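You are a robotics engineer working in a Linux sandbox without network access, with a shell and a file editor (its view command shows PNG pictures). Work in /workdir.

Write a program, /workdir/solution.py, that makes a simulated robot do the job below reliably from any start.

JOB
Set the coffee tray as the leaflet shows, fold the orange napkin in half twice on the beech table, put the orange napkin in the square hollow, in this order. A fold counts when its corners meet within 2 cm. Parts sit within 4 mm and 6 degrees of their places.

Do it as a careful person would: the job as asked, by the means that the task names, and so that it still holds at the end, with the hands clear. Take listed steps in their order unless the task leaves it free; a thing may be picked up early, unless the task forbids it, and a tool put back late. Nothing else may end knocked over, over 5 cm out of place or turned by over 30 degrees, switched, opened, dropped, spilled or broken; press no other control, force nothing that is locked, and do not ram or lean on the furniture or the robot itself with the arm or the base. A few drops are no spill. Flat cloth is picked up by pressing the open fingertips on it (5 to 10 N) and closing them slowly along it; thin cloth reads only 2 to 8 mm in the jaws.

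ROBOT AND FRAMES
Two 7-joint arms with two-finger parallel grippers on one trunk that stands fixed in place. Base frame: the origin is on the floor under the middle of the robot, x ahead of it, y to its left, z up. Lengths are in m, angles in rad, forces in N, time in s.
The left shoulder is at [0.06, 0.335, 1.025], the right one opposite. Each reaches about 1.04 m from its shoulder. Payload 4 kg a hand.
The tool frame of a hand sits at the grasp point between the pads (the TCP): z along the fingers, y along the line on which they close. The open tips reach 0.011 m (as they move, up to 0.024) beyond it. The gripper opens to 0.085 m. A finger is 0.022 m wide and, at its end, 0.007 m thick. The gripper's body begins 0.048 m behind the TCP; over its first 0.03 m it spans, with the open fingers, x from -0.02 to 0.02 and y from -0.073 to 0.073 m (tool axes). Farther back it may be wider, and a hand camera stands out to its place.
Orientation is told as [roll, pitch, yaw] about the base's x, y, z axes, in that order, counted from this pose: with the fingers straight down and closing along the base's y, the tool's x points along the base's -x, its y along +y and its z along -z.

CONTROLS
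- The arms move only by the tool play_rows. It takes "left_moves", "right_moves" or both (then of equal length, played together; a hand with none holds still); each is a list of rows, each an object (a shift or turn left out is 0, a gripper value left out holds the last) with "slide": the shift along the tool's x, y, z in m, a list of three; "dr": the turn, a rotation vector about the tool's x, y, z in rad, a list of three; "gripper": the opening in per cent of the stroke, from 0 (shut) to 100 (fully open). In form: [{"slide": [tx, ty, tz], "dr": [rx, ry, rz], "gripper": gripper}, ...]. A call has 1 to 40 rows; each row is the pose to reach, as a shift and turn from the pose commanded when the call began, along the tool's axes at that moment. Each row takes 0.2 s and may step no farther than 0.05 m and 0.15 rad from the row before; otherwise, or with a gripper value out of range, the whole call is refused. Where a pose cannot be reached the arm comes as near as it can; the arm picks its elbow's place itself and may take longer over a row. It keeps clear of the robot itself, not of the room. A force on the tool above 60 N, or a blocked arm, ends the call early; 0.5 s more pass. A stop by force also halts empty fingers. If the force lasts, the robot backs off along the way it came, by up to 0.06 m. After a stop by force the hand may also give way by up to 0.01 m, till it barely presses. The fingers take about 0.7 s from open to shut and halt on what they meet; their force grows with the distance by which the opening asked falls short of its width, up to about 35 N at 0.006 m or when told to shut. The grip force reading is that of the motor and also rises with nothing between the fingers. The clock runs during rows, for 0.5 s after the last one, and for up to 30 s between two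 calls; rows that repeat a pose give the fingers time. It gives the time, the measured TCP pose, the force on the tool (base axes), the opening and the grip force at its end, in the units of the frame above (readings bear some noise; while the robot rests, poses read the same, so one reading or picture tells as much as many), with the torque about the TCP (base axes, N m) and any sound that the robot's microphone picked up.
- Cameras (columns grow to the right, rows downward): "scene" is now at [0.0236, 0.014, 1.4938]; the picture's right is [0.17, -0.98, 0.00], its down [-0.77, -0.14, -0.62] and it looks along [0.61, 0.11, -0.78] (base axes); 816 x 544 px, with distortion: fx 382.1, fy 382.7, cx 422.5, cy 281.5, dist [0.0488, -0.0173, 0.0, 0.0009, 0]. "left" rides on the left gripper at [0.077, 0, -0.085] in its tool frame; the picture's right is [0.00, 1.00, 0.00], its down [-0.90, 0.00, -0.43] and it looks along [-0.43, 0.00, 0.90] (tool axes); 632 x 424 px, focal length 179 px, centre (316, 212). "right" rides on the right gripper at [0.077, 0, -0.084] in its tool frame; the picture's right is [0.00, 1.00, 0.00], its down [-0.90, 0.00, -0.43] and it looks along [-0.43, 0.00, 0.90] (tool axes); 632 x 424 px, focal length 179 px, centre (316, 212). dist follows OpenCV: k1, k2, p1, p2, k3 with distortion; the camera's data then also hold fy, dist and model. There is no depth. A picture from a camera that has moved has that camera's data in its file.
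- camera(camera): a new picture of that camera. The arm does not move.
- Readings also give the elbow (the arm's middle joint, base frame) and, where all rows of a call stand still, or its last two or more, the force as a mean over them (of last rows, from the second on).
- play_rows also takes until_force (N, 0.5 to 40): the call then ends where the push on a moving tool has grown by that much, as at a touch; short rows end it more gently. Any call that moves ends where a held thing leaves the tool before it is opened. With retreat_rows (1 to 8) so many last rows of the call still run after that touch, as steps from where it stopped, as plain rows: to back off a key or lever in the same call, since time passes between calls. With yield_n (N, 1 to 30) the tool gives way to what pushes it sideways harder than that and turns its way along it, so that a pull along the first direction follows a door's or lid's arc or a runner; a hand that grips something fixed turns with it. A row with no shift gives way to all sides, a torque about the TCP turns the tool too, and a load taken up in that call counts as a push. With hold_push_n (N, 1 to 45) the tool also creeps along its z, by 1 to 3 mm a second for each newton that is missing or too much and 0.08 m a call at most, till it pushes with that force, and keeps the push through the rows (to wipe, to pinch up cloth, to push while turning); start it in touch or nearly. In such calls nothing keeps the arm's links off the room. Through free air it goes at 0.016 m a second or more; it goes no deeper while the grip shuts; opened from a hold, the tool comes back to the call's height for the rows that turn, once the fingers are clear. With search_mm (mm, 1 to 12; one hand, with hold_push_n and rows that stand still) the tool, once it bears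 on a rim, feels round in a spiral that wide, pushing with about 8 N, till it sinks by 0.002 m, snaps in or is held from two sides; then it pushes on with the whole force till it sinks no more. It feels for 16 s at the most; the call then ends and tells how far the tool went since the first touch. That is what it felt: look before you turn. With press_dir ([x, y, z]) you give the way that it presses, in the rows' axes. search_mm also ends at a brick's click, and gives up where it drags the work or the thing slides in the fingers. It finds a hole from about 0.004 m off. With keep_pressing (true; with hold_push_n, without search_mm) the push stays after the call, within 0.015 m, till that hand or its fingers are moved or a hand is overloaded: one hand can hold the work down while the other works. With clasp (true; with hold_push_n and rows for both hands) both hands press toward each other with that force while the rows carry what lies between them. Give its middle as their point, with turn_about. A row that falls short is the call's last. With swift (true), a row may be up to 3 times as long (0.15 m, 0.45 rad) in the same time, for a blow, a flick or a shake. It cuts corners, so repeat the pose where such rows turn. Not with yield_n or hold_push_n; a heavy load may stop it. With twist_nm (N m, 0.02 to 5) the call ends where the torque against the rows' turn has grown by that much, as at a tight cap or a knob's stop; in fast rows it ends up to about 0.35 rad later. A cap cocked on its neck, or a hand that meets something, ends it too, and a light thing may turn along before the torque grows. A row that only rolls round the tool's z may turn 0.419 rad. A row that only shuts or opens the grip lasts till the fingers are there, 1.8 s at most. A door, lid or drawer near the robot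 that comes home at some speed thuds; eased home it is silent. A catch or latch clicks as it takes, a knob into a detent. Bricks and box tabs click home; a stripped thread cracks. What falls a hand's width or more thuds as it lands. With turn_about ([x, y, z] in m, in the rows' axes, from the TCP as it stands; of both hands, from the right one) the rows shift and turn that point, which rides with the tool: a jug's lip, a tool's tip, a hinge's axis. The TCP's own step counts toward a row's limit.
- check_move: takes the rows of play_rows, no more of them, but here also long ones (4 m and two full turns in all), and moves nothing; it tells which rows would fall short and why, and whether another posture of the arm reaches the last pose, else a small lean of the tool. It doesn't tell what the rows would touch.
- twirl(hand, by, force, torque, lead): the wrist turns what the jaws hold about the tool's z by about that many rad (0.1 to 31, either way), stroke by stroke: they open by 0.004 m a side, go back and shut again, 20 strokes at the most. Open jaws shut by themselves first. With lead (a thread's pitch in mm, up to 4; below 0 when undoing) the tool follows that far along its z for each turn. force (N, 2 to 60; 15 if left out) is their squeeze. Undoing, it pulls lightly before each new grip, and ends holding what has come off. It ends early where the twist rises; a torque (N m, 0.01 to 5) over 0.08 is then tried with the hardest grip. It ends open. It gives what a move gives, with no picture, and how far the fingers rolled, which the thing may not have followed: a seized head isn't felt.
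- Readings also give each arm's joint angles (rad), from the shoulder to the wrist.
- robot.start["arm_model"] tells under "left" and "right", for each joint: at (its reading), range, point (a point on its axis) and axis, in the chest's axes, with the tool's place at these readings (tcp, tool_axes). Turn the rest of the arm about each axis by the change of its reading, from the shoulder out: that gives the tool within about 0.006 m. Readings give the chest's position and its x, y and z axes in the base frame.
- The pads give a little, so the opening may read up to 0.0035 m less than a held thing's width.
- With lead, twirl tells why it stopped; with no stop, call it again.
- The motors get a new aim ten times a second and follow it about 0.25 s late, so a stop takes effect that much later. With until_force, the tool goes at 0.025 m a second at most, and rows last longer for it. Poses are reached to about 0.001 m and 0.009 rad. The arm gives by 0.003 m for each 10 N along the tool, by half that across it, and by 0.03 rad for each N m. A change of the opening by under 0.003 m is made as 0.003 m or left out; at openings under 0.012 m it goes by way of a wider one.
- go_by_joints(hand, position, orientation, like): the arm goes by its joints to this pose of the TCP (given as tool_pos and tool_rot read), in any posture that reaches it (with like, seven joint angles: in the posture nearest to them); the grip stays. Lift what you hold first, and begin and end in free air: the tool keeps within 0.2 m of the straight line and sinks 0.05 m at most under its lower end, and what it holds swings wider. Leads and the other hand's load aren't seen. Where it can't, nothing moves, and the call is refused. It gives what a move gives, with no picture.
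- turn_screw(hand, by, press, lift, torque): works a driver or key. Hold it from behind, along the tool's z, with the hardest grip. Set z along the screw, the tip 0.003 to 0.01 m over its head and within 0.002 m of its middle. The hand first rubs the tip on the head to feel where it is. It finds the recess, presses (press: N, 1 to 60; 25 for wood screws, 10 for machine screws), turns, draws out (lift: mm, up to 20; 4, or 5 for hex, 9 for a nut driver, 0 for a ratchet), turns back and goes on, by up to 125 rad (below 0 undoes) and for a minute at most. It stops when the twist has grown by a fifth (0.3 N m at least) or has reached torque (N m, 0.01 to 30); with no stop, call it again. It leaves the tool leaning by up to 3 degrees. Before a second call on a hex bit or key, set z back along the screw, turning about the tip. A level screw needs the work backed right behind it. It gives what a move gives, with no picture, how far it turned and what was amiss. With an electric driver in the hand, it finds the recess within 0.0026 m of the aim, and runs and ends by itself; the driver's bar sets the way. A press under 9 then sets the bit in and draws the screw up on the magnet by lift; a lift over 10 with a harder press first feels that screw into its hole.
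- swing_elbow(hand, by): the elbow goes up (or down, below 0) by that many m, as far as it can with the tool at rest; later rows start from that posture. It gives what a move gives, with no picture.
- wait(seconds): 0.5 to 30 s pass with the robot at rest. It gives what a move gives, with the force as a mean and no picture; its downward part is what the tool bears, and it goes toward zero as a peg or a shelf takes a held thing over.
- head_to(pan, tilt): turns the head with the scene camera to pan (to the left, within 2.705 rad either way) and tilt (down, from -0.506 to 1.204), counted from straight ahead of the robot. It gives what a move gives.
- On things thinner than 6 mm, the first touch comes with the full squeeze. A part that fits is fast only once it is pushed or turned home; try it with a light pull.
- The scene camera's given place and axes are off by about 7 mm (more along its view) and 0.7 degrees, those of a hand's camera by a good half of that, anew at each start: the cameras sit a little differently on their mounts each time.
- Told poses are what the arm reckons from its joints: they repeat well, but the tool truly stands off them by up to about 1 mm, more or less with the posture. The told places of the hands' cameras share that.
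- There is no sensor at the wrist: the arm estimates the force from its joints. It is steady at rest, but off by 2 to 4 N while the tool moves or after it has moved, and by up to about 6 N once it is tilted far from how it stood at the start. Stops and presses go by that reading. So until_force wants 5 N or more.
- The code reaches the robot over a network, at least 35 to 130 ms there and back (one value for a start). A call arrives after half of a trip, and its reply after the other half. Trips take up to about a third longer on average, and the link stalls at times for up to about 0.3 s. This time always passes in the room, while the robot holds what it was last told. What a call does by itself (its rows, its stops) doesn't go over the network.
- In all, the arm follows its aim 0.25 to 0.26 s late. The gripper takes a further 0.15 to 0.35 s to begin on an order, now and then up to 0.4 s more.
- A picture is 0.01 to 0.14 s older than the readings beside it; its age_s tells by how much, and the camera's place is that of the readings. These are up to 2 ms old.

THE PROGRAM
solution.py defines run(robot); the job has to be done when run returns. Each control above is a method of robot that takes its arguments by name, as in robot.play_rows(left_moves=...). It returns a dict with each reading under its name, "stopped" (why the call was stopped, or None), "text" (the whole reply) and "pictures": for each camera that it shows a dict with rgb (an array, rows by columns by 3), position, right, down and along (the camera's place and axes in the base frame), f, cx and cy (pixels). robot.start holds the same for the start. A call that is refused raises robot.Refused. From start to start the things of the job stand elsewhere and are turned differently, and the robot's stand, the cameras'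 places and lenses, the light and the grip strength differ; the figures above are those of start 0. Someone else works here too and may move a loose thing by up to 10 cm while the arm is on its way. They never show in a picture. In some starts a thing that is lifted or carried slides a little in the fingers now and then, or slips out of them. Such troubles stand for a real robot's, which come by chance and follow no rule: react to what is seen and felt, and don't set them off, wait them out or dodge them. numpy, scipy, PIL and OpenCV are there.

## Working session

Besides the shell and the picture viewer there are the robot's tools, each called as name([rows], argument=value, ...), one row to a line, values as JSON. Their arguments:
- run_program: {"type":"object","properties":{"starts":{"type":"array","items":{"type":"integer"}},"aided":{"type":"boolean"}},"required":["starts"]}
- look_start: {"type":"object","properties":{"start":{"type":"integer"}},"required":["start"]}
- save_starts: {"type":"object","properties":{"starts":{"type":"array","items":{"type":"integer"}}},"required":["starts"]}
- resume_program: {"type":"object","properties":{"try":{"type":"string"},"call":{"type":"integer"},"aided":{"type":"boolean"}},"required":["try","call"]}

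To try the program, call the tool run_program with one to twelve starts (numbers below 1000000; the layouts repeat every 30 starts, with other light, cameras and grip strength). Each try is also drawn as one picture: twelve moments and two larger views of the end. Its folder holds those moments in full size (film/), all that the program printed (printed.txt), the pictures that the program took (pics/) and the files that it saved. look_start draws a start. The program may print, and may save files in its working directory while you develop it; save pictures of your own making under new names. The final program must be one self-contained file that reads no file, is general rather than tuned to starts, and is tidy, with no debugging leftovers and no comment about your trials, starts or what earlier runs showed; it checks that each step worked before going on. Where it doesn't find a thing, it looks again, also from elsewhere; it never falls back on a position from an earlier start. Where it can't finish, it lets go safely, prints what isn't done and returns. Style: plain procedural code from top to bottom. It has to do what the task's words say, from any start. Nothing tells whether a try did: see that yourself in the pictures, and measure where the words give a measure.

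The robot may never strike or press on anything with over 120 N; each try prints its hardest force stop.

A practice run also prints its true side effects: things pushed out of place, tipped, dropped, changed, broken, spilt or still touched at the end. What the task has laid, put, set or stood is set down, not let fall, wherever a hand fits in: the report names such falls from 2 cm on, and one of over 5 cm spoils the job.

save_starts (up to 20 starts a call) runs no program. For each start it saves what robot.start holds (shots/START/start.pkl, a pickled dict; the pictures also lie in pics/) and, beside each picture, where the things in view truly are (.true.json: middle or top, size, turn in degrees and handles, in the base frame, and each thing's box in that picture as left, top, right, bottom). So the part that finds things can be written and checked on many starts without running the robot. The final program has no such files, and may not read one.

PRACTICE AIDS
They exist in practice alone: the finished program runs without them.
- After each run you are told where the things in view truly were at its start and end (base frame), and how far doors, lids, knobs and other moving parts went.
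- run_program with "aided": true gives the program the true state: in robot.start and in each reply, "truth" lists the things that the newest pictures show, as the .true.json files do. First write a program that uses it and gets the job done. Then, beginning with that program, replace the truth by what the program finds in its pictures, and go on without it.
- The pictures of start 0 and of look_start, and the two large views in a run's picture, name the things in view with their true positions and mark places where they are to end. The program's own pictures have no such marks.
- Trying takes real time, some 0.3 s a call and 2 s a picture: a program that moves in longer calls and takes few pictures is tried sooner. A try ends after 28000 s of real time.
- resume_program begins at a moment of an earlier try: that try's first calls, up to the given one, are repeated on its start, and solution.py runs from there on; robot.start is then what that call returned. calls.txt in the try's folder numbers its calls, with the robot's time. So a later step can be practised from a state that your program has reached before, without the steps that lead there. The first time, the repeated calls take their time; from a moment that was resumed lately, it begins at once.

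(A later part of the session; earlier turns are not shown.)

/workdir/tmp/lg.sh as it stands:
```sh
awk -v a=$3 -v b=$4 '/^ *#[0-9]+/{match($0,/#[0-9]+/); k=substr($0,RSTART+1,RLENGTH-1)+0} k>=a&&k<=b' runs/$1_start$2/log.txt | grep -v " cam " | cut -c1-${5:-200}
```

```bash
cd /workdir && cat src/d_napkin.py | sed -n 1,330p
```

```text
# ---------------------------------------------------------------- handling cloth

NAPKIN_SIDE = 0.29
PINCH_OPENING = 0.04
EDGE_OPENING = 0.055
AHEAD, LEFTWARD = LEVEL[:2]
INWARD = {"left": -np.pi / 2, "right": np.pi / 2}
ELBOW_OUT_JOINTS = [0.0, 0.8, -0.7, 1.6, 0.3, 1.0, 0.9]


def heading_of(vector):
    return np.arctan2(vector[1], vector[0])


def lane_sides():
    """The y of the left and the right side of the free lane between the trays."""
    return (placed(world["blue tray"], rectangle(BLUE_TRAY_SIZE)[0])[:, 1].min(),
            placed(world["tray"], rectangle(TRAY_SIZE)[0])[:, 1].max())


def in_lane(x, y, z):
    """A point with its y counted from the middle of the lane."""
    return np.array([x, y + np.mean(lane_sides()), z])


def fingertips(hand):
    position, axes = pose(hand)
    return position + tip_length(0.0) * axes[:, 2]


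def holding():
    return [hand for hand in HANDS if 0.0003 < width(hand) < 0.012]


def tip_pose(hand, tip, axes):
    """The pose that has the shut fingertips at this point, leaning as much more as the reach needs."""
    hinge = direction(bearing(hand, tip) - np.pi / 2)
    for angle in sorted(np.arange(-20, 45) * 0.03, key=abs):
        leaned = turn(angle * hinge) @ axes
        position = tip - tip_length(0.0) * leaned[:, 2] + 0.011 * abs(leaned[2, 0]) * UP
        if reaches(hand, position, leaned):
            break
    cloud = around(position, obstacles())
    while clearance(position, leaned, PINCH_OPENING, cloud[cloud[:, 2] > 0.02], 0.02) < 0.015:
        position = position + 0.005 * UP
    return position, leaned


def untwist(hand):
    """Give an arm whose wrist has flipped or wound itself up a fresh posture."""
    joints, (position, axes) = world["now"][hand + "_joint angles"], pose(hand)
    if position[2] > 0.075 and (joints[5] < 0 or abs(joints[4]) > 2.9 or abs(joints[6]) > 2.9):
        take_posture(hand, at_height(position, max(position[2], 0.2)), axes, ELBOW_OUT_JOINTS)


def lead(ways, axes, speed):
    """Lead the fingertips through their lists of points. Tells whether they got there and still hold cloth."""
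    move({hand: [tip_pose(hand, tip, turned) for tip, turned in zip(ways[hand], axes[hand])] for hand in ways}, speed)
    return not hindered() and all(hand in holding() for hand in ways)


def tilt_for(span):
    """How far the hands lean apart so that their cameras have room when their tips are this far apart."""
    return np.interp(span, [0.08, 0.22], [0.7, 0.3])


def pinch_pose(hand, spot, heading, tilt, others):
    """A pose with both fingertips level on the spot, as near to this heading and tilt as reach and room allow."""
    cloud, choices = around(spot, obstacles()), []
    cloud = cloud[cloud[:, 2] > spot[2] + 0.001]
    body = np.vstack([grid(*np.linspace(*box, 4).T).reshape(-1, 3) for box in gripper_boxes(PINCH_OPENING)])
    bodies = np.vstack([np.zeros((0, 3))] + [placed(other, body) for other in others])
    for twist, lean in itertools.product(np.arange(-1.8, 1.9, 0.1), np.arange(0.0, 0.75, 0.1)):
        axes = tool_axes(heading + twist, lean)
        position = spot - tip_length(0.0) * axes[:, 2] + (0.003 + 0.011 * abs(axes[2, 0])) * UP
        if (reaches(hand, position, axes) and reaches(hand, position + 0.07 * UP, axes)
                and clearance(position, axes, PINCH_OPENING, bodies, 0.03) > 0.025):
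            room = clearance(position, axes, PINCH_OPENING, cloud, 0.008)
            if room > 0.002:
                choices.append(((position, axes), 300 * room - abs(twist) - 8 * (lean - tilt) ** 2))
    return best_of(choices)[0]


def plan_pinch(spots, headings, tilt=0.3):
    """Poses for pinching at these spots at once, or None."""
    poses = {}
    for hand in sorted(spots, key=lambda hand: -np.linalg.norm(spots[hand] - shoulder(hand))):
        spot = at_height(spots[hand], ground_height(spots[hand]))
        poses[hand] = pinch_pose(hand, spot, headings[hand], tilt, list(poses.values()))
        if poses[hand] is None:
            return None
    return poses


def pinch(poses, openings=(0.04, 0.044, 0.048)):
    """Press the open fingertips on the cloth, shut them slowly and lift a little. Tells whether all hold cloth."""
    if not poses:
        return False
    hands = list(poses)
    if len(hands) == 1:
        make_room(hands[0], in_lane(0.2, -0.1 * SIDE[hands[0]], 0.0))
    move({hand: [(pose(hand)[0], axes), (position + 0.07 * UP, axes)] for hand, (position, axes) in poses.items()},
         opening=openings[0])
    for opening in openings:
        if opening != openings[0]:
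            grip(hands, [opening])
        move({hand: [poses[hand]] for hand in hands}, 0.12)
        grip(hands, opening * np.array([1, 1, 1, 0.8, 0.6, 0.4, 0.2, 0]), hold_push_n=7)
        move({hand: [(pose(hand)[0] + z * UP, pose(hand)[1]) for z in (0.002, 0.003, 0.003, 0.004, 0.018)]
              for hand in hands}, 0.05, opening=0.0)
        hands = [hand for hand in hands if not 0.001 < width(hand) < 0.007]
        if not hands:
            return True
    release(poses)
    return False


def release(hands, sweep=0.0):
    """Let go, brush the pinched ridge over by so much, and rise."""
    gap = 0.02 if sweep else PINCH_OPENING
    grip(hands, [gap / 2, gap])
    if sweep:
        ends = {hand: tip_pose(hand, fingertips(hand) + [sweep + gap / 2, 0.0, -0.003], pose(hand)[1]) for hand in hands}
        move({hand: [(position + (gap / 2 + 0.007) * abs(axes[2, 1]) * UP, axes)]
              for hand, (position, axes) in ends.items()}, 0.1)
    shift(hands, 0.06 * UP, speed=0.1, opening=PINCH_OPENING)


def stance():
    """For the hands that hold cloth: their axes when they stand side by side, and how far apart they are."""
    hands = holding()
    if len(hands) < 2:
        return {hand: tool_axes(0.7 * INWARD[hand], 0.3) for hand in hands}, 0.06
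    span = np.linalg.norm(fingertips("left") - fingertips("right"))
    return {hand: tool_axes(INWARD[hand], tilt_for(span)) for hand in hands}, span


def abreast(axes, span, *stations):
    """Lead the hands side by side through these places (x, z) of the lane."""
    return lead({hand: [in_lane(x, 0.01 + span / 2 * SIDE[hand], z) for x, z in stations] for hand in axes},
                {hand: [axes[hand]] * len(stations) for hand in axes}, 0.17)


def stretch(span):
    """Move the hands apart till the cloth between them is taut. Gives the span at which it is just slack."""
    more = max(0.275 - span, 0.002) / 2
    move({hand: [(pose(hand)[0] + more * SIDE[hand] * LEFTWARD, pose(hand)[1])] for hand in HANDS},
         0.02, until_force=6)
    grip(HANDS, [0.0])
    return np.linalg.norm(fingertips("left") - fingertips("right")) - 0.012


def comb(axes, span):
    """Let the napkin hang, draw it over the table's edge till it all lies on top, and bring it down."""
    if not abreast(axes, span - 0.015, (0.1, 0.2), (0.05, 0.32)):
        return False
    if len(axes) == 2:
        span = stretch(span - 0.015)
        axes = {hand: tool_axes(INWARD[hand], tilt_for(span)) for hand in HANDS}
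    top, x = np.hypot(NAPKIN_SIDE, NAPKIN_SIDE - span) + 0.02, 0.2
    held = len(holding()) == len(axes) and abreast(axes, span, (0.04, top), (-0.07, top), (-0.07, 0.12))
    while held and x < 0.45:
        held = abreast(axes, span, (min(x, 0.31), 0.12 + max(x - 0.31, 0.0)))
        front = napkin_outline([look(holding()[0])])[:, 0].min() if held else 0.0
        if front > 0.025:
            break
        x += 0.06 if front < 0.005 else 0.04 - front
    return held and abreast(axes, span, (min(x + 0.05, 0.32), 0.008))


def draw_out():
    """Lay the held napkin out in the lane; go on with one hand if the other loses it or can't follow."""
    for _ in range(3):
        if hindered() and len(holding()) == 2:
            grip(hindered()[:1], [PINCH_OPENING])
        axes, span = stance()
        if not axes:
            break
        shift([hand for hand in HANDS if pose(hand)[0][2] < 0.12] or axes, 0.08 * UP)
        if len(axes) == 1:
            for hand in HANDS:
                untwist(hand)
                if hand not in axes:
                    move({hand: route(hand, *rest_pose(hand))}, opening=PINCH_OPENING)
        if comb(axes, span):
            return release(axes, 0.05 * (len(axes) == 2))
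    for hand in holding():
        lead({hand: [in_lane(0.2, 0.0, 0.25), in_lane(0.2, 0.0, 0.02)]}, {hand: [pose(hand)[1]] * 2}, 0.17)
    release(HANDS)


# ---------------------------------------------------------------- seeing cloth

def napkin_outline(views, z=0.003):
    """The outline of the largest orange patch, as it would lie at this height; walnut and copper are left out."""
    points = table_grid(0.0015, z)
    mask = np.where(outside_by(world["tray"], TRAY_SIZE, points) < 0.003, tint_map(views, "napkin on tray", points),
                    np.max([tint_map(views, name, points) for name in ("napkin", "sheen", "glare")], 0)) > 0.5
    on_tray = (points - world["tray"][0]) @ world["tray"][1]
    mask &= (on_tray[..., 0] < 0.06) | (on_tray[..., 1] > TRAY_SIZE[1] / 2)
    mask = cv2.morphologyEx(mask.astype(np.uint8), cv2.MORPH_OPEN, np.ones((3, 3)))
    mask = cv2.morphologyEx(mask, cv2.MORPH_CLOSE, cv2.getStructuringElement(cv2.MORPH_ELLIPSE, (11, 11)))
    contours = cv2.findContours(mask, cv2.RETR_EXTERNAL, cv2.CHAIN_APPROX_NONE)[0]
    columns, rows = max(contours, key=cv2.contourArea, default=np.zeros((1, 1, 2), int))[:, 0].T
    return points[rows, columns] * [1, 1, 0]


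def see_napkin():
    """Raise both hands to where their cameras see the whole lane, and give the napkin's outline."""
    poses = {hand: tip_pose(hand, in_lane(0.15, 0.19 * SIDE[hand], 0.19), tool_axes(INWARD[hand], 0.35))
             for hand in HANDS}
    for _ in range(3):
        for hand in HANDS:
            untwist(hand)
        move({hand: route(hand, *poses[hand]) for hand in HANDS}, opening=PINCH_OPENING)
        if not hindered():
            break
    return napkin_outline([look(hand) for hand in HANDS])


def find_napkin():
    """The napkin's outline, looked for in the lane and then all over the table; None if it is nowhere."""
    outline = see_napkin()
    for x, y in ((0.15, 0.35), (0.35, 0.2), (0.35, 0.45)):
        if area_share(outline) < 0.05:
            outline = napkin_outline([look_at(np.array([x, y * SIDE[hand], 0.0]), 0.35, hand) for hand in HANDS])
    return outline if area_share(outline) >= 0.05 else None


def area_share(outline):
    return cv2.contourArea(outline[:, :2].astype(np.float32)) / NAPKIN_SIDE ** 2


def just_inside(outline, point):
    """A spot on the cloth beside this point of its outline, clear of the table's edge."""
    contour = outline[:, :2].astype(np.float32)
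    ways = [way for way in ring(36) if cv2.pointPolygonTest(contour, (point + 0.025 * way)[:2], False) > 0]
    return np.maximum(point + 0.024 * unit(sum(ways, np.zeros(3))), [0.04, -1.0, 0.0])


def corners_of(outline):
    """Where the sides of an oblong outline meet: near right, far right, far left and near left."""
    angle = np.radians((cv2.minAreaRect(outline[:, :2].astype(np.float32))[2] + 45) % 90 - 45)
    corners = []
    for quarter in (-2, -1, 0, 1):
        sides = np.array([direction(angle + (quarter + step) * np.pi / 2) for step in (0, 1)])
        tip = outline[(outline @ sides.sum(0)).argmax()]
        corners.append((outline[np.linalg.norm(outline - tip, axis=1) < 0.03] @ sides.T).max(0) @ sides)
    return np.array(corners)


def sides_of(outline):
    """The lengths of an oblong outline's near, right, far and left side."""
    corners = corners_of(outline)
    return np.linalg.norm(corners - np.roll(corners, 1, 0), axis=1)


def extent_of(outline):
    """The length and the width of the smallest rectangle round the outline."""
    return np.sort(cv2.minAreaRect(outline[:, :2].astype(np.float32))[1])[::-1]


def is_oblong(outline):
    return area_share(outline) > max(0.8 * extent_of(outline).prod() / NAPKIN_SIDE ** 2, 0.15)


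def bluntness_of(outline):
    """For the near, right, far and left side of an oblong outline: how much its blunter corner lacks."""
    lacks = cKDTree(outline).query(corners_of(outline))[0]
    return np.maximum(lacks, np.roll(lacks, 1))


def best_side(outline, choices):
    """Of these quarter turns, the one that brings the best side of an oblong outline to the front, if any is fit."""
    sides, blunt = sides_of(outline), bluntness_of(outline)
    world["score"] = sides, blunt, area_share(outline)
    if area_share(outline) < 0.38 or not is_oblong(outline):
        return None
    merits = sides + 0.05 * is_whole(sides) - 0.03 * (blunt > 0.009)
    fit = (sides > 0.14) & (sides < 0.32) & (blunt < np.where(is_whole(sides), 0.018, 0.009))
    return best_of((quarters, merits[-quarters] - 0.025 * abs(quarters)) for quarters in choices if fit[-quarters])[0]


def is_whole(length):
    return abs(length - NAPKIN_SIDE - 0.004) < 0.012


def likely_edges(outline):
    """Pairs of points that may lie on one edge of the napkin, the likeliest first: tips with a straight run between."""
    points = outline[::4]
    arms = [unit(np.roll(points, step, 0) - points) for step in (-4, 4)]
    angle = np.arctan2(np.cross(*arms)[:, 2], (arms[0] * arms[1]).sum(1)) % (2 * np.pi)
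    bunched = np.clip(points[:, 0] - points[:, 0].max() + 0.07, 0.0, None)
    worth = 0.1 * np.clip(np.pi - angle, -0.5, 1.5) - 0.5 * points[:, 0] - 1.5 * bunched
    choices = []
    for first, count in itertools.product(range(len(points)), range(12, len(points) // 2)):
        run = np.arange(first, first + count) % len(points)
        ends = points[run[[0, -1]]]
        chord = np.linalg.norm(ends[1] - ends[0])
        if 0.1 < chord < NAPKIN_SIDE + 0.02:
            bend = np.abs(np.cross(points[run] - ends[0], unit(ends[1] - ends[0]))).max()
            choices.append((ends, 0.6 * chord + worth[run[[0, -1]]].sum() - 2.5 * bend))
    edges = []
    while choices and len(edges) < 3:
        edges.append(best_of(choices)[0])
        choices = [choice for choice in choices if np.abs(choice[0] - edges[-1]).max() > 0.03]
    return edges


# ---------------------------------------------------------------- opening the napkin

def lift_by_tip(outline):
    """Hang the napkin from the tip that points at the robot, and lay it down again."""
    spot = just_inside(outline, outline[outline[:, 0].argmin()])
    hand = nearer_hand(spot)
    if pinch(plan_pinch({hand: spot}, {hand: 0.5 * INWARD[hand]})):
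        draw_out()


def lift_by_edge(outline):
    """Hang the napkin from what looks like an edge, and lay it down more open than it was."""
    for edge in likely_edges(outline):
        spots = sorted((just_inside(outline, end) for end in edge),
                       key=lambda spot: -spot[1] - 0.2 * spot[0] * np.sign(edge[:, 1].mean()))
        across = spots[0] - spots[1]
        skew = np.clip(heading_of(across) - np.pi / 2, -0.6, 0.6)
        poses = plan_pinch(dict(zip(HANDS, spots)), {hand: INWARD[hand] + skew for hand in HANDS},
                           tilt_for(max(across[1], abs(across[0]) - 0.08)))
```

```bash
cd /workdir && cat src/d_napkin.py | sed -n 331,600p
```

```text
        if poses:
            return pinch(poses) and draw_out()
    lift_by_tip(outline)


# ---------------------------------------------------------------- holding the napkin by a side

# How far a side sticks out over the table's edge when it is gripped there, after no, one and two folds.
BITES = [0.019, 0.023, 0.026]
# The fingers point this far to the left then; only so do both wrists have room before the trunk.
LEANS = {"left": -0.75, "right": 0.1}
INSETS = {"left": 0.022, "right": 0.012}
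EDGE_JOINTS = {"left": [-1.3, 1.2, -0.6, 2.0, -0.8, 0.7, 0.6], "right": [1.4, 1.0, 0.2, 1.7, 1.3, 0.6, -1.0]}


def edge_axes(lean, pitch=1.35):
    """Tool axes that close across the table's edge; the fingers point to the left by lean and ahead by pitch."""
    return turn(-pitch * LEFTWARD) @ tool_axes(np.pi / 2, lean)


def edge_pose(axes, x, y, z, opening=EDGE_OPENING):
    """The pose that has the front of the lower finger's pad here."""
    across = axes[:, 1] * np.sign(axes[2, 1])
    return [x - 0.011 * abs(axes[0, 0]), y, z] + opening / 2 * across - tip_length(opening) * axes[:, 2], axes


def way_down(hand, y):
    """The poses through which a hand comes down before the table's edge."""
    lean = LEANS[hand]
    return [*(edge_pose(edge_axes(1.35 * lean, 0.9), -0.042, y, z) for z in (0.13, 0.04)),
            edge_pose(edge_axes(1.15 * lean, 1.1 - 0.27 * lean), -0.042, y, -0.034)]


def reach_under(hand, y):
    """Bring the lower finger up along the table's edge, so that it bears whatever sticks out there."""
    down = way_down(hand, y)
    take_posture(hand, *down[0], EDGE_JOINTS[hand])
    move({hand: down}, opening=EDGE_OPENING)
    if not hindered():
        way = (-0.0005, -0.032), (-0.0005, -0.024), (-0.005, -0.012), (-0.0005, -0.006)
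        move({hand: [edge_pose(edge_axes(LEANS[hand]), x, y, z) for x, z in way]}, 0.06)
    return not hindered()


def clamp(hand):
    """Bring the upper finger down on all the layers that the lower one bears. Tells whether it holds them."""
    axes = pose(hand)[1]
    start = edge_pose(axes, 0.0, 0.0, 0.0)[0]
    play({hand: [{"slide": ((edge_pose(axes, 0.0, 0.0, 0.008, opening)[0] - start) @ axes).tolist(),
                  "gripper": 100 * opening / STROKE} for opening in np.linspace(EDGE_OPENING, 0.0, 11)[1:]]})
    return hand in holding()


def slide_napkin(left, right, depth, goal, hands=HANDS[:1]):
    """Press on the napkin so far from the side between these corners, and slide that side's middle to the goal."""
    ahead = np.cross(unit(left - right), UP)
    pivot, angle = (left + right) / 2 + depth * ahead, -heading_of(ahead)
    by, opening = goal + depth * AHEAD - pivot, 0.078 if len(hands) == 1 else 0.014
    shares = np.r_[np.zeros(5), np.linspace(0, 1, min(int(np.linalg.norm(by) / 0.008 + abs(angle) / 0.05) + 2, 34)), 1]
    # The napkin turns as far from the table's edge as its way allows, so that no corner drops over it.
    gone = np.clip(shares * (1 + abs(angle)) - abs(angle) * (by[0] < 0), 0.0, 1.0)
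    middles = pivot + np.outer(gone, by) + np.outer(0.016 * abs(angle) * np.sin(np.pi * shares), AHEAD)
    poses, rows = {}, {}
    for hand in hands:
        arm = 0.1 * (len(hands) - 1) * SIDE[hand]
        way = middles + [arm * direction(np.pi / 2 + (share - 0.5) * angle) for share in shares]
        farthest = max(way, key=lambda spot: np.linalg.norm(spot - shoulder(hand)))
        axes = within_reach(hand, farthest + 0.08 * UP, tool_axes(-angle / 2, 0.0))
        height = 0.006 + (opening / 2 + 0.007) * abs(axes[2, 1]) + 0.011 * abs(axes[2, 0])
        poses[hand] = way[0] + height * UP - tip_length(opening) * axes[:, 2], axes
        rows[hand] = [{"slide": ((spot - way[0]) @ axes).tolist(), "dr": [0.0, 0.0, -share * angle]}
                      for spot, share in zip(way, shares)]
    move({hand: [(position + 0.04 * UP, axes)] for hand, (position, axes) in poses.items()}, opening=opening)
    move({hand: [poses[hand]] for hand in hands}, 0.08)
    play(rows, hold_push_n=10)
    shift(hands, 0.08 * UP, speed=0.12)


def pull_onto_table(outline):
    """Slide a flat napkin that hangs over the table's edge back till all of it shows. Gives its outline."""
    for _ in range(3):
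        if outline[:, 0].min() > 0.002 or not is_oblong(outline):
            break
        right, _, _, left = corners_of(outline)
        slide_napkin(left, right, 0.65 * outline[:, 0].max(), (left + right) / 2 + 0.05 * AHEAD,
                     HANDS if np.linalg.norm(left - right) > 0.24 else HANDS[:1])
        outline = see_napkin()
    return outline


def bring_to_edge(outline, quarters):
    """Turn the napkin to the left by so many quarters and slide it up to the table's edge. Gives its outline."""
    goal = in_lane(0.018, 0.0, 0.0)
    for tries in range(3 + abs(quarters)):
        step = np.sign(quarters) * (tries < abs(quarters))
        right, _, _, left = np.roll(corners_of(outline), step, 0)
        if not step and abs(left[0] - right[0]) < 0.01 and (np.abs((left + right) / 2 - goal) < [0.016, 0.025, 1]).all():
            break
        depth = np.cross(outline - right, unit(left - right))[:, 2].max()
        wide = min(depth, np.linalg.norm(left - right)) > (0.19 if step else 0.24)
        slide_napkin(left, right, depth / 2 if step else 0.07, goal, HANDS if wide else HANDS[:1])
        outline = see_napkin()
        world["score"] = result("slid", sides_of(outline), corners_of(outline)[[3, 0], :2])
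    return outline


def take_side(outline, bite):
    """Slide the near side over the table's edge and grip all layers at both its corners.

    Gives, for each hand, the way from its corner to its fingertips; or None if a hand holds nothing.
    """
    right, _, _, left = corners_of(outline)
    middle, half = np.array([-bite, (left[1] + right[1]) / 2, 0.0]), np.linalg.norm(left - right) / 2
    places = {hand: middle[1] + (half - INSETS[hand]) * SIDE[hand] for hand in HANDS}
    if reach_under("right", places["right"]):
        slide_napkin(left, right, 0.06, middle)
        if clamp("right") and reach_under("left", places["left"]) and clamp("left"):
            return {hand: at_height(fingertips(hand) - middle - half * SIDE[hand] * LEFTWARD, 0.0) for hand in HANDS}
    for hand in HANDS:
        if pose(hand)[0][0] < 0.0:
            grip([hand], [0.02, 0.04, EDGE_OPENING])
            move({hand: way_down(hand, places[hand])[1::-1]}, 0.12)


def carry_side(ways, pitches, speed=0.17):
    """Lead the hands that hold a side through their points, each with its pitch. Tells whether all went well."""
    return lead(ways, {hand: [edge_axes(LEANS[hand], pitch) for pitch in pitches] for hand in HANDS}, speed)


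def let_slide(hands):
    """Open a little, draw the fingers back from under the side that they held, and rise."""
    shift(hands, 0.004 * UP, speed=0.01, opening=0.017)
    move({hand: [(pose(hand)[0] - 0.015 * AHEAD - length * pose(hand)[1][:, 2], pose(hand)[1]) for length in (0.02, 0.045)]
          for hand in hands}, 0.1, opening=0.017)
    move({hand: [tip_pose(hand, fingertips(hand) + [0.04, 0.07 * SIDE[hand], 0.12], edge_axes(LEANS[hand] / 2, 0.2))]
          for hand in hands})


# ---------------------------------------------------------------- folding the napkin and putting it away

def trailing_side(outline):
    """The middle of the outline's near side, the way along it to the left, and its length, even if a corner is curled."""
    near = outline[outline[:, 0] < outline[:, 0].min() + 0.06]
    left, right = near[:, 1].max(), near[:, 1].min()
    front = near[np.abs(near[:, 1] - (left + right) / 2) < (left - right) / 2 - 0.02]
    slope, x = np.polyfit(front[:, 1] - (left + right) / 2, front[:, 0], 1) if len(front) > 20 else (0.0, near[:, 0].min())
    along = unit(np.array([np.clip(slope, -0.22, 0.22), 1.0, 0.0]))
    middle = np.array([x, (left + right) / 2, 0.0])
    ends = (near - middle)[(near - middle) @ np.cross(along, UP) < 0.012] @ along
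    return middle + (ends.max(initial=0.0) + ends.min(initial=0.0)) / 2 * along, along, np.ptp(np.r_[ends, 0.0])


def hang_by_side(grips, span, apex):
    """Let the napkin hang from the held side and draw its lower half over the table's edge onto the top.

    Gives its trailing side, or None if the hands didn't get it there.
    """
    bite = np.mean([grips[hand][0] for hand in HANDS])
    spread = {hand: np.array([0.0, span / 2 * SIDE[hand] + grips[hand][1], bite - grips[hand][0]]) for hand in HANDS}
    stations = [(0.04, 0.06, 0.9), (0.09, 0.19, 0.45), (0.04, 0.32, 0.2), (-0.07, 0.32, 0.15), (-0.07, apex, 0.15)]
    for end in (0.22, 0.245, 0.27):
        stations.append((end, apex, 0.1))
        if not carry_side({hand: [in_lane(x, 0.0, z) + spread[hand] for x, z, _ in stations] for hand in HANDS},
                          [pitch for _, _, pitch in stations]):
            return None
        middle, along, length = trailing_side(napkin_outline([look(hand) for hand in HANDS]))
        world["score"] = log("RESULT trail", (1000 * middle[:2]).round(), round(along[0], 3), round(1000 * length), "of", round(1000 * span), "behind", round(1000 * (end - middle[0])), "w", *[round(1000 * width(hand), 1) for hand in HANDS])
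        if middle[0] - abs(along[0]) * span / 2 > 0.006:
            break
        stations = []
    return middle, along, length


def fold_over(goals, apex):
    """Lay the held side down on the trailing one, along a way on which the upper half doesn't drag the lower."""
    way = [(0.105, apex, 0.25), (0.053, 0.085, 0.45), (0.023, 0.055, 0.6), (0.008, 0.035, 0.7), (0.004, 0.014, 0.8)]
    held = carry_side({hand: [goals[hand] + [x, 0.0, z] for x, z, _ in way] for hand in HANDS},
                      [pitch for _, _, pitch in way], 0.1)
    world["score"] = look("right"), look("left")
    let_slide(HANDS)
    return held


def fold_in_half(outline, quarters, folds, slack):
    """Hang the napkin from a side. Fold it if it hangs fully open, else lay it out again. Tells whether it is folded."""
    outline = bring_to_edge(outline, quarters)
    grips = take_side(outline, BITES[folds])
    if not grips:
        return False
    span, apex = sides_of(outline)[0], NAPKIN_SIDE / 2 - BITES[folds]
    if is_whole(span):
        span = max(span, NAPKIN_SIDE)
    trailing = hang_by_side(grips, span, apex)
    if trailing is None:
        draw_out()
        return False
    middle, along, length = trailing
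    behind = (fingertips("left") + fingertips("right")) / 2 - middle
    if ((folds or is_whole(span)) and bluntness_of(outline)[0] < 0.005 + slack / 2
            and abs(length - span) < slack and behind[0] > 0.178 and abs(behind[1]) < 0.06):
        return fold_over({hand: middle + span / 2 * SIDE[hand] * along + grips[hand] for hand in HANDS}, apex)
    carry_side({hand: [at_height(fingertips(hand) + 0.07 * AHEAD, 0.04)] for hand in HANDS}, [0.1])
    release(HANDS, 0.02)
    return False


def is_neat(outline, folds):
    """Whether the outline has the size of the napkin after so many folds, with no layer standing out."""
    excess = extent_of(outline) - [NAPKIN_SIDE / folds, NAPKIN_SIDE / 2]
    world["score"] = result("fold%d" % folds, sides_of(outline), excess)
    return excess.min() > -0.012 and excess[0] < (0.02, 0.016)[folds - 1] and excess[1] < 0.013


def put_napkin(outline):
    """Take the folded napkin by its near side and lay it in the square hollow, far side first."""
    see_tray([look("right")])
    outline = bring_to_edge(outline, 0)
    grips = take_side(outline, BITES[2])
    if not grips:
        return False
    half = sides_of(outline)[0] / 2
    lift = np.array([(0.045, 0.0, 0.06), (0.07, 0.0, 0.1), (0.11, 0.0, 0.16)])
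    way = np.array([(-0.024, 0.0, 0.16), (0.061, 0.0, 0.145), (0.061, 0.0, 0.13), (0.036, 0.0, 0.105), (-0.067, 0.002, 0.013)])
    ways = {hand: placed(world["tray"], SQUARE_MIDDLE + way + grips[hand] + half * SIDE[hand] * LEFTWARD) for hand in HANDS}
    if not (carry_side({hand: fingertips(hand) + lift for hand in HANDS}, [0.9, 0.7, 0.7], 0.12)
            and carry_side(ways, [0.7] * len(way), 0.12)) and fingertips("right")[2] > 0.05:
        draw_out()
        return False
    let_slide(HANDS)
    return lies_in_hollow()


def lies_in_hollow():
    """Whether the napkin lies neatly folded within the square hollow."""
    middle = placed(world["tray"], SQUARE_MIDDLE)
    view = look_at(middle, 0.24, "right")
    see_tray([view])
    outline = napkin_outline([view], middle[2] + 0.006)
    world["score"] = log("RESULT put, outside", round(1000 * outside_by(world["tray"], SQUARE_SIZE, outline, SQUARE_MIDDLE).max()))
    return is_neat(outline, 2) and outside_by(world["tray"], SQUARE_SIZE, outline, SQUARE_MIDDLE).max() < 0.004


def fold_and_put_napkin():
    """Open the napkin, fold it twice and put it away; begin anew if a fold is off. Counts the folds and the putting."""
    folds, idle, largest, by_tip = 0, 0, 0.0, False
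    # The slack for a curled corner grows, since a crease may never come out.
    for slack in np.minimum(0.007 + 0.001 * np.arange(36), 0.022):
        outline = find_napkin()
        world["score"] = late() and 1 / 0
        if outline is None:
            return 0
        outline = pull_onto_table(outline)
        if folds and is_neat(outline, folds) and not ground_height(outline).any():
            if folds == 1:
                folds += fold_in_half(outline, int(sides_of(outline)[0] > 0.75 * NAPKIN_SIDE), 1, slack)
            elif put_napkin(outline):
                return 3
            continue
        idle = idle + 1 if area_share(outline) < min(largest + 0.04, 0.96) else 0
        largest = max(largest, area_share(outline))
        # A flap on the face that the table's edge doesn't rub stays shut till the napkin is turned round.
        quarters = None if folds or idle > 3 else best_side(outline, [2] if idle == 2 else [0, 1, -1])
        if quarters is None:
            folds, largest, by_tip = 0, 0.0, area_share(outline) < 0.3 and not by_tip
            (lift_by_tip if by_tip else lift_by_edge)(outline)
        else:
            folds = int(fold_in_half(outline, quarters, 0, slack))
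    return folds
```

```bash
cd /workdir && cat tmp/f.sh; sh tmp/f.sh 041 23 400 640 | cut -c1-170 | head -90
```

```text
sh tmp/lg.sh $1 $2 $3 $4 ${5:-230} | grep -v '^ *<.*None\|^ *> \(reach\|clamp\|let\)\|^ *< reach_under  True\|go_by' | sed 's/ R(h[^)]*)//g; s/, /,/g; s/ t[0-9]*\/[0-9]* //; s/ top \(0\.[0-9]*\) {}/ \1/; s/^ *//'
#400 L11 [52.2,106.1,98.0] F[0,2,1] w40.3 R11 [125.7,-30.5,98.8] F[0,-2,-1] w39.9 
#401 L3 [52.6,104.7,29.4] F[1,2,2] w40.3 R3 [124.6,-30.7,29.0] F[1,0,-2] w39.9 
#402 L8 [55.2,101.5,27.0] F[0,3,7] w2.0 MISS5 R8 [123.8,-23.8,28.6] F[3,0,8] w5.6 MISS7 
TRUE napkin [[50,110,0],[112,-30,0],[368,-46,13],[239,46,1]] 0.43 0.021
#403 L6 [54.0,101.9,42.4] F[-2,2,1] w2.0 R6 [122.4,-25.5,38.0] F[1,-2,-2] w2.3 MISS9 
TRUE napkin [[49,110,16],[111,-33,4],[360,-54,13],[237,44,1]] 0.42 0.036
< pinch  True  
> draw_out () 
#404 L2 [53.7,101.7,122.5] F[-1,2,2] w2.0 R2 [121.7,-25.3,118.1] F[2,-1,-1] w2.3 
TRUE napkin [[49,110,96],[112,-34,85],[336,-63,13],[202,47,1]] 0.39 0.116
#405 L10 [49.8,57.9,345.7] F[-1,1,1] w2.0 R10 [50.6,-69.8,345.8] F[3,1,-1] w2.3 
TRUE napkin [[49,68,319],[38,-72,312],[21,-175,82],[73,53,87]] 0.14 0.338
> stretch (0.1026) 
#406 L22 [49.3,75.9,345.6] F[-1,0,1] w2.0 MISS68 R22 [49.7,-86.7,346.0] F[2,3,-1] w2.3 MISS69 stopped in row 7 (left hand): the force on the tool changed by as much as wa
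TRUE napkin [[49,86,319],[37,-89,313],[23,-177,77],[72,55,87]] 0.11 0.337
#407 L1 [49.4,75.8,345.5] F[-1,-1,1] w2.0 R1 [51.0,-87.1,346.0] F[2,3,-1] w2.3 
TRUE napkin [[49,86,319],[38,-89,313],[34,-178,76],[70,59,86]] 0.11 0.337
< stretch  0.1241  
#408 L13 [-70.0,70.1,146.9] F[-1,2,1] w2.0 R13 [-71.0,-81.3,146.5] F[1,0,0] w2.3 
TRUE napkin [[-71,80,121],[-83,-85,113],[-91,-179,-120],[-49,58,-114]] 0.11 0.138
#409 L8 [200.2,69.8,146.1] F[-1,2,0] w2.0 R8 [200.0,-80.7,146.1] F[1,0,-2] w2.3 
TRUE napkin [[199,79,120],[188,-85,113],[19,-125,1],[34,72,1]] 0.41 0.137
#412 L1 [222.4,69.1,145.4] F[-2,2,1] w2.0 R1 [223.1,-80.1,146.4] F[1,0,-2] w2.3 
TRUE napkin [[222,79,119],[211,-83,113],[37,-125,1],[51,72,1]] 0.42 0.137
#415 L4 [273.8,70.0,34.8] F[-1,1,1] w2.0 R4 [272.4,-80.4,35.5] F[2,0,1] w2.3 
TRUE napkin [[273,80,9],[260,-84,7],[38,-127,1],[51,72,1]] 0.55 0.029
#416 L2 [273.3,69.9,34.0] F[0,2,1] w20.1 R2 [272.0,-80.9,33.5] F[2,0,0] w20.1 
TRUE napkin [[264,76,6],[255,-84,6],[38,-127,1],[51,72,1]] 0.55 0.027
#417 L3 [330.7,70.7,39.8] F[0,3,0] w20.1 R3 [327.6,-83.0,38.8] F[1,1,-2] w20.1 
TRUE napkin [[287,74,11],[281,-87,22],[40,-129,1],[51,72,1]] 0.59 0.034
#418 L3 [330.8,70.5,99.1] F[-1,1,1] w39.9 R3 [328.0,-82.7,98.7] F[1,1,0] w39.9 
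TRUE napkin [[287,74,12],[282,-83,26],[40,-129,1],[51,72,1]] 0.59 0.027
#419 L9 [150.4,182.2,216.5] F[-1,4,1] w39.9 R9 [150.5,-215.5,215.8] F[1,0,0] w39.9 
> best_side (<(590,3)>,(0,1,-1)) 
< best_side  -1 ([0.2059,0.2862,0.1683,0.2611],[0.0043,0.0156,0.0156,0.0053],0.6157) 
> fold_in_half (<(590,3)>,-1,0,0.0110) 
> slide_napkin ([0.0412,-0.1312,0.0],[0.3247,-0.0918,0.0],0.0997,[0.018,-0.0156,0.0],(left,right)) 
#424 L20 [92.5,53.8,69.9] F[-2,2,0] w13.9 R20 [240.8,-80.4,73.5] F[0,-1,-1] w13.9 
#425 L3 [93.8,52.0,29.9] F[-2,1,1] w13.9 R3 [239.7,-81.2,32.8] F[0,0,-1] w13.5 
TRUE napkin [[287,74,12],[283,-77,25],[40,-129,1],[51,72,1]] 0.59 0.025
#426 L40 [197.4,50.9,25.1] F[0,4,9] w14.5 MISS7 R40 [47.2,-79.2,23.8] F[3,-2,14] w16.5 MISS14 
TRUE napkin [[209,-130,11],[59,-117,29],[25,127,1],[223,92,1]] 0.57 0.029
#427 L4 [194.8,49.2,82.7] F[-2,2,0] w13.9 MISS23 R4 [41.7,-80.0,78.1] F[1,0,-2] w13.2 MISS26 stopped in row 4 (right hand): the held thing left the tool; the commanded po
TRUE napkin [[204,-136,11],[49,-126,28],[26,128,1],[221,91,1]] 0.59 0.028
#428 L23 [150.2,182.8,216.5] F[-2,1,1] w39.9 R23 [150.6,-214.7,216.3] F[1,0,0] w40.3 
RESULT slid [204,-136,11] [-155,9,17] [-195,38,0] [17,226,-10] max 318 top 28 [280,172,256,201] [[24,128],[30,-152]]
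> take_side (<(581,3)>,0.0190) 
RESULT before [[221,91,1],[26,128,1],[49,-126,28],[204,-136,11]]
#434 R6 [-47.3,-142.3,-0.2] F[2,2,-1] w55.1 
#435 R7 [-14.8,-142.7,25.0] F[-1,2,-2] w55.1 
> slide_napkin ([0.0237,0.1277,0.0],[0.03,-0.1523,0.0],0.0600,[-0.019,-0.0123,0.0]) 
#436 L14 [86.8,-11.0,59.1] F[-2,3,0] w77.9 
#437 L3 [87.4,-11.2,19.8] F[-2,1,0] w77.9 
#438 L14 [45.4,-12.8,13.5] F[1,4,10] w79.9 MISS7 
TRUE napkin [[162,-137,11],[7,-130,28],[-9,129,-2],[186,87,1]] 0.59 0.028
#439 L4 [42.3,-12.3,59.9] F[-1,3,2] w77.9 MISS34 stopped in row 3 (left hand): the held thing left the tool; the commanded pose is now the measured one
TRUE napkin [[159,-138,11],[1,-129,27],[-12,129,-5],[183,87,1]] 0.58 0.027
#440 R10 [-25.0,-142.4,7.4] F[1,2,2] w2.0 
TRUE napkin [[159,-138,11],[1,-120,16],[-12,129,-5],[183,87,1]] 0.58 0.020
< clamp  True  
#441 L2 [42.0,-12.6,145.7] F[-2,1,-1] w77.9 
#443 L8 [-54.9,120.4,-4.0] F[0,3,3] w55.1 
#444 L8 [-16.2,119.3,24.1] F[0,3,3] w55.1 
TRUE napkin [[159,-138,11],[0,-120,16],[-10,128,-2],[183,87,1]] 0.58 0.020
#445 L10 [-25.4,122.0,5.9] F[2,2,2] w2.0 
TRUE napkin [[158,-138,11],[0,-120,16],[-14,129,3],[183,87,1]] 0.58 0.020
< clamp  True  
< take_side  {left:[0.0106,-0.0222,0.0],right:[0.0173,0.012,0.0]}  
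#446 L34 [219.3,118.4,153.2] F[0,3,0] w1.7 R34 [218.2,-145.9,146.0] F[0,0,-2] w1.7 
TRUE napkin [[123,-163,1],[235,-124,119],[221,125,141],[42,25,13]] 0.5 0.147
RESULT trail [ 65. -43.] -0.215 155 of 280 behind 155 w 1.7 1.7
#451 L4 [289.2,119.3,65.4] F[0,2,1] w1.7 R4 [286.1,-146.3,65.1] F[0,1,-1] w1.7 
TRUE napkin [[135,-165,1],[305,-124,40],[291,126,53],[45,21,14]] 0.67 0.060
#452 L2 [289.0,118.7,64.5] F[0,2,0] w20.5 R2 [286.2,-146.8,64.8] F[0,2,-1] w20.5 
TRUE napkin [[135,-165,1],[311,-138,42],[282,119,49],[45,21,14]] 0.68 0.049
#453 L2 [317.4,117.8,71.7] F[0,2,1] w20.5 R2 [314.3,-147.0,66.6] F[0,-1,-2] w20.5 
TRUE napkin [[135,-165,1],[313,-134,40],[238,118,20],[45,21,14]] 0.68 0.046
#454 L3 [317.3,118.8,132.0] F[0,4,0] w40.3 R3 [314.8,-147.0,126.9] F[0,1,-1] w40.3 
TRUE napkin [[135,-165,1],[312,-138,42],[240,118,24],[45,21,14]] 0.68 0.046
#455 L1 [317.5,118.1,145.1] F[-1,4,1] w40.3 
#457 L28 [149.7,183.7,216.2] F[-1,3,0] w40.3 R28 [150.3,-214.6,217.1] F[0,0,-1] w40.3 
> best_side (<(601,3)>,(0,1,-1)) 
< best_side  0 ([0.2503,0.1976,0.2799,0.2501],[0.0058,0.0105,0.0105,0.0052],0.6888) 
> fold_in_half (<(601,3)>,0,0,0.0120) 
> slide_napkin ([0.0422,0.0225,0.0],[0.1423,-0.2069,0.0],0.0700,[0.018,-0.0156,0.0],(left,right)) 
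#462 L16 [137.0,34.6,69.1] F[-2,4,0] w14.5 R16 [176.9,-161.8,70.6] F[0,0,-1] w14.5 
#463 L3 [135.9,32.8,31.0] F[-3,2,0] w14.5 R3 [175.9,-162.8,29.9] F[-1,-1,-1] w14.5 
#464 L26 [112.4,81.1,25.3] F[-1,-2,10] w14.5 MISS7 R26 [71.0,-113.2,25.9] F[4,-1,9] w14.5 MISS6 
TRUE napkin [[31,-98,1],[205,-152,38],[235,120,14],[25,101,13]] 0.7 0.038
#465 L4 [109.5,81.7,98.4] F[-2,3,-1] w13.9 MISS8 R4 [67.0,-113.6,97.4] F[-1,1,-1] w14.5 MISS9 
```

```bash
cd /workdir && cat tmp/strip.py; python3 tmp/strip.py 041 7 23
```

```text
exec(open('/workdir/tmp/dev.py').read())
def top(V,res,z=0.003,x0=-0.04,x1=0.42,y0=-0.23,y1=0.27):
    P=grid(np.arange(x1,x0,-res),np.arange(y1,y0,-res),[z])[:,:,0]; im=0;W=1e-6
    for v in V:
        px=project(v,P); w=(unit(v['position']-P)[...,2]**12*sample(v['free'],px))[...,None]; im=im+w*sample(v['rgb'],px); W=W+w
    return np.clip(im/W,0,255).astype(np.uint8)[...,::-1].copy(),lambda p:(int(round((y1-p[1])/res)),int(round((x1-p[0])/res)))
def groups(run,first=29):
    G=[]
    for k in cams(run):
        if k<first or run[0][k][1]['camera']=='scene': continue
        if G and k-G[-1][-1]==2: G[-1].append(k)
        else: G.append([k])
    return G
def tile(run,g,nxt,res,tag,line=True,**kw):
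    restore(run,max(g[-1],40)); V=[view_at(run,k) for k in g]; im,px=top(V,res,**kw)
    if line:
        for p in napkin_outline(V)[::3]: cv2.circle(im,px(p),0,(0,255,0))
    t=truth_at(run,g[-1]).get('orange napkin')
    for i,c in enumerate(t['own_corners'] if t else []): cv2.circle(im,px(to_frame(c)),3,[(255,0,0),(255,255,255)][i%2],1)
    for k in range(g[-1],nxt):
        n,kw,o=run[0][k]
        if 'hold_push_n' in kw:
            for h in HANDS:
                if h+'_moves' in kw:
                    world['now']=o; p,A=pose(h); p=p+0.024*A[:,2]
                    cv2.line(im,px(p-0.02*A[:,1]),px(p+0.02*A[:,1]),(0,0,0),1); cv2.putText(im,'%.1f'%(run[0][min(k+1,len(run[0])-1)][2].get(h+'_width',0)*1000),px(p+[0.02,-0.015,0]),0,0.35,(255,255,0))
    cv2.putText(im,f'{tag}#{g[0]}',(2,10),0,0.38,(0,0,0)); return im
if __name__=='__main__':
    n=int(sys.argv[2]); res=0.5*n/1700; T=[]
    for s in sys.argv[3:]:
        s,*sel=s.split(':'); run=load_run(f'{sys.argv[1]}_start{s}'); G=groups(run)
        for i,g in enumerate(G):
            if sel and not int(sel[0])<=g[0]<=int(sel[-1]): continue
            T.append(tile(run,g,G[i+1][0] if i+1<len(G) else len(run[0]),res,s,n>6))
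    sheet(T,n,'/workdir/tmp/a.jpg')
```

```bash
cd /workdir && python3 tmp/strip.py 041 7 23:290:640
```

```text
(no output)
```

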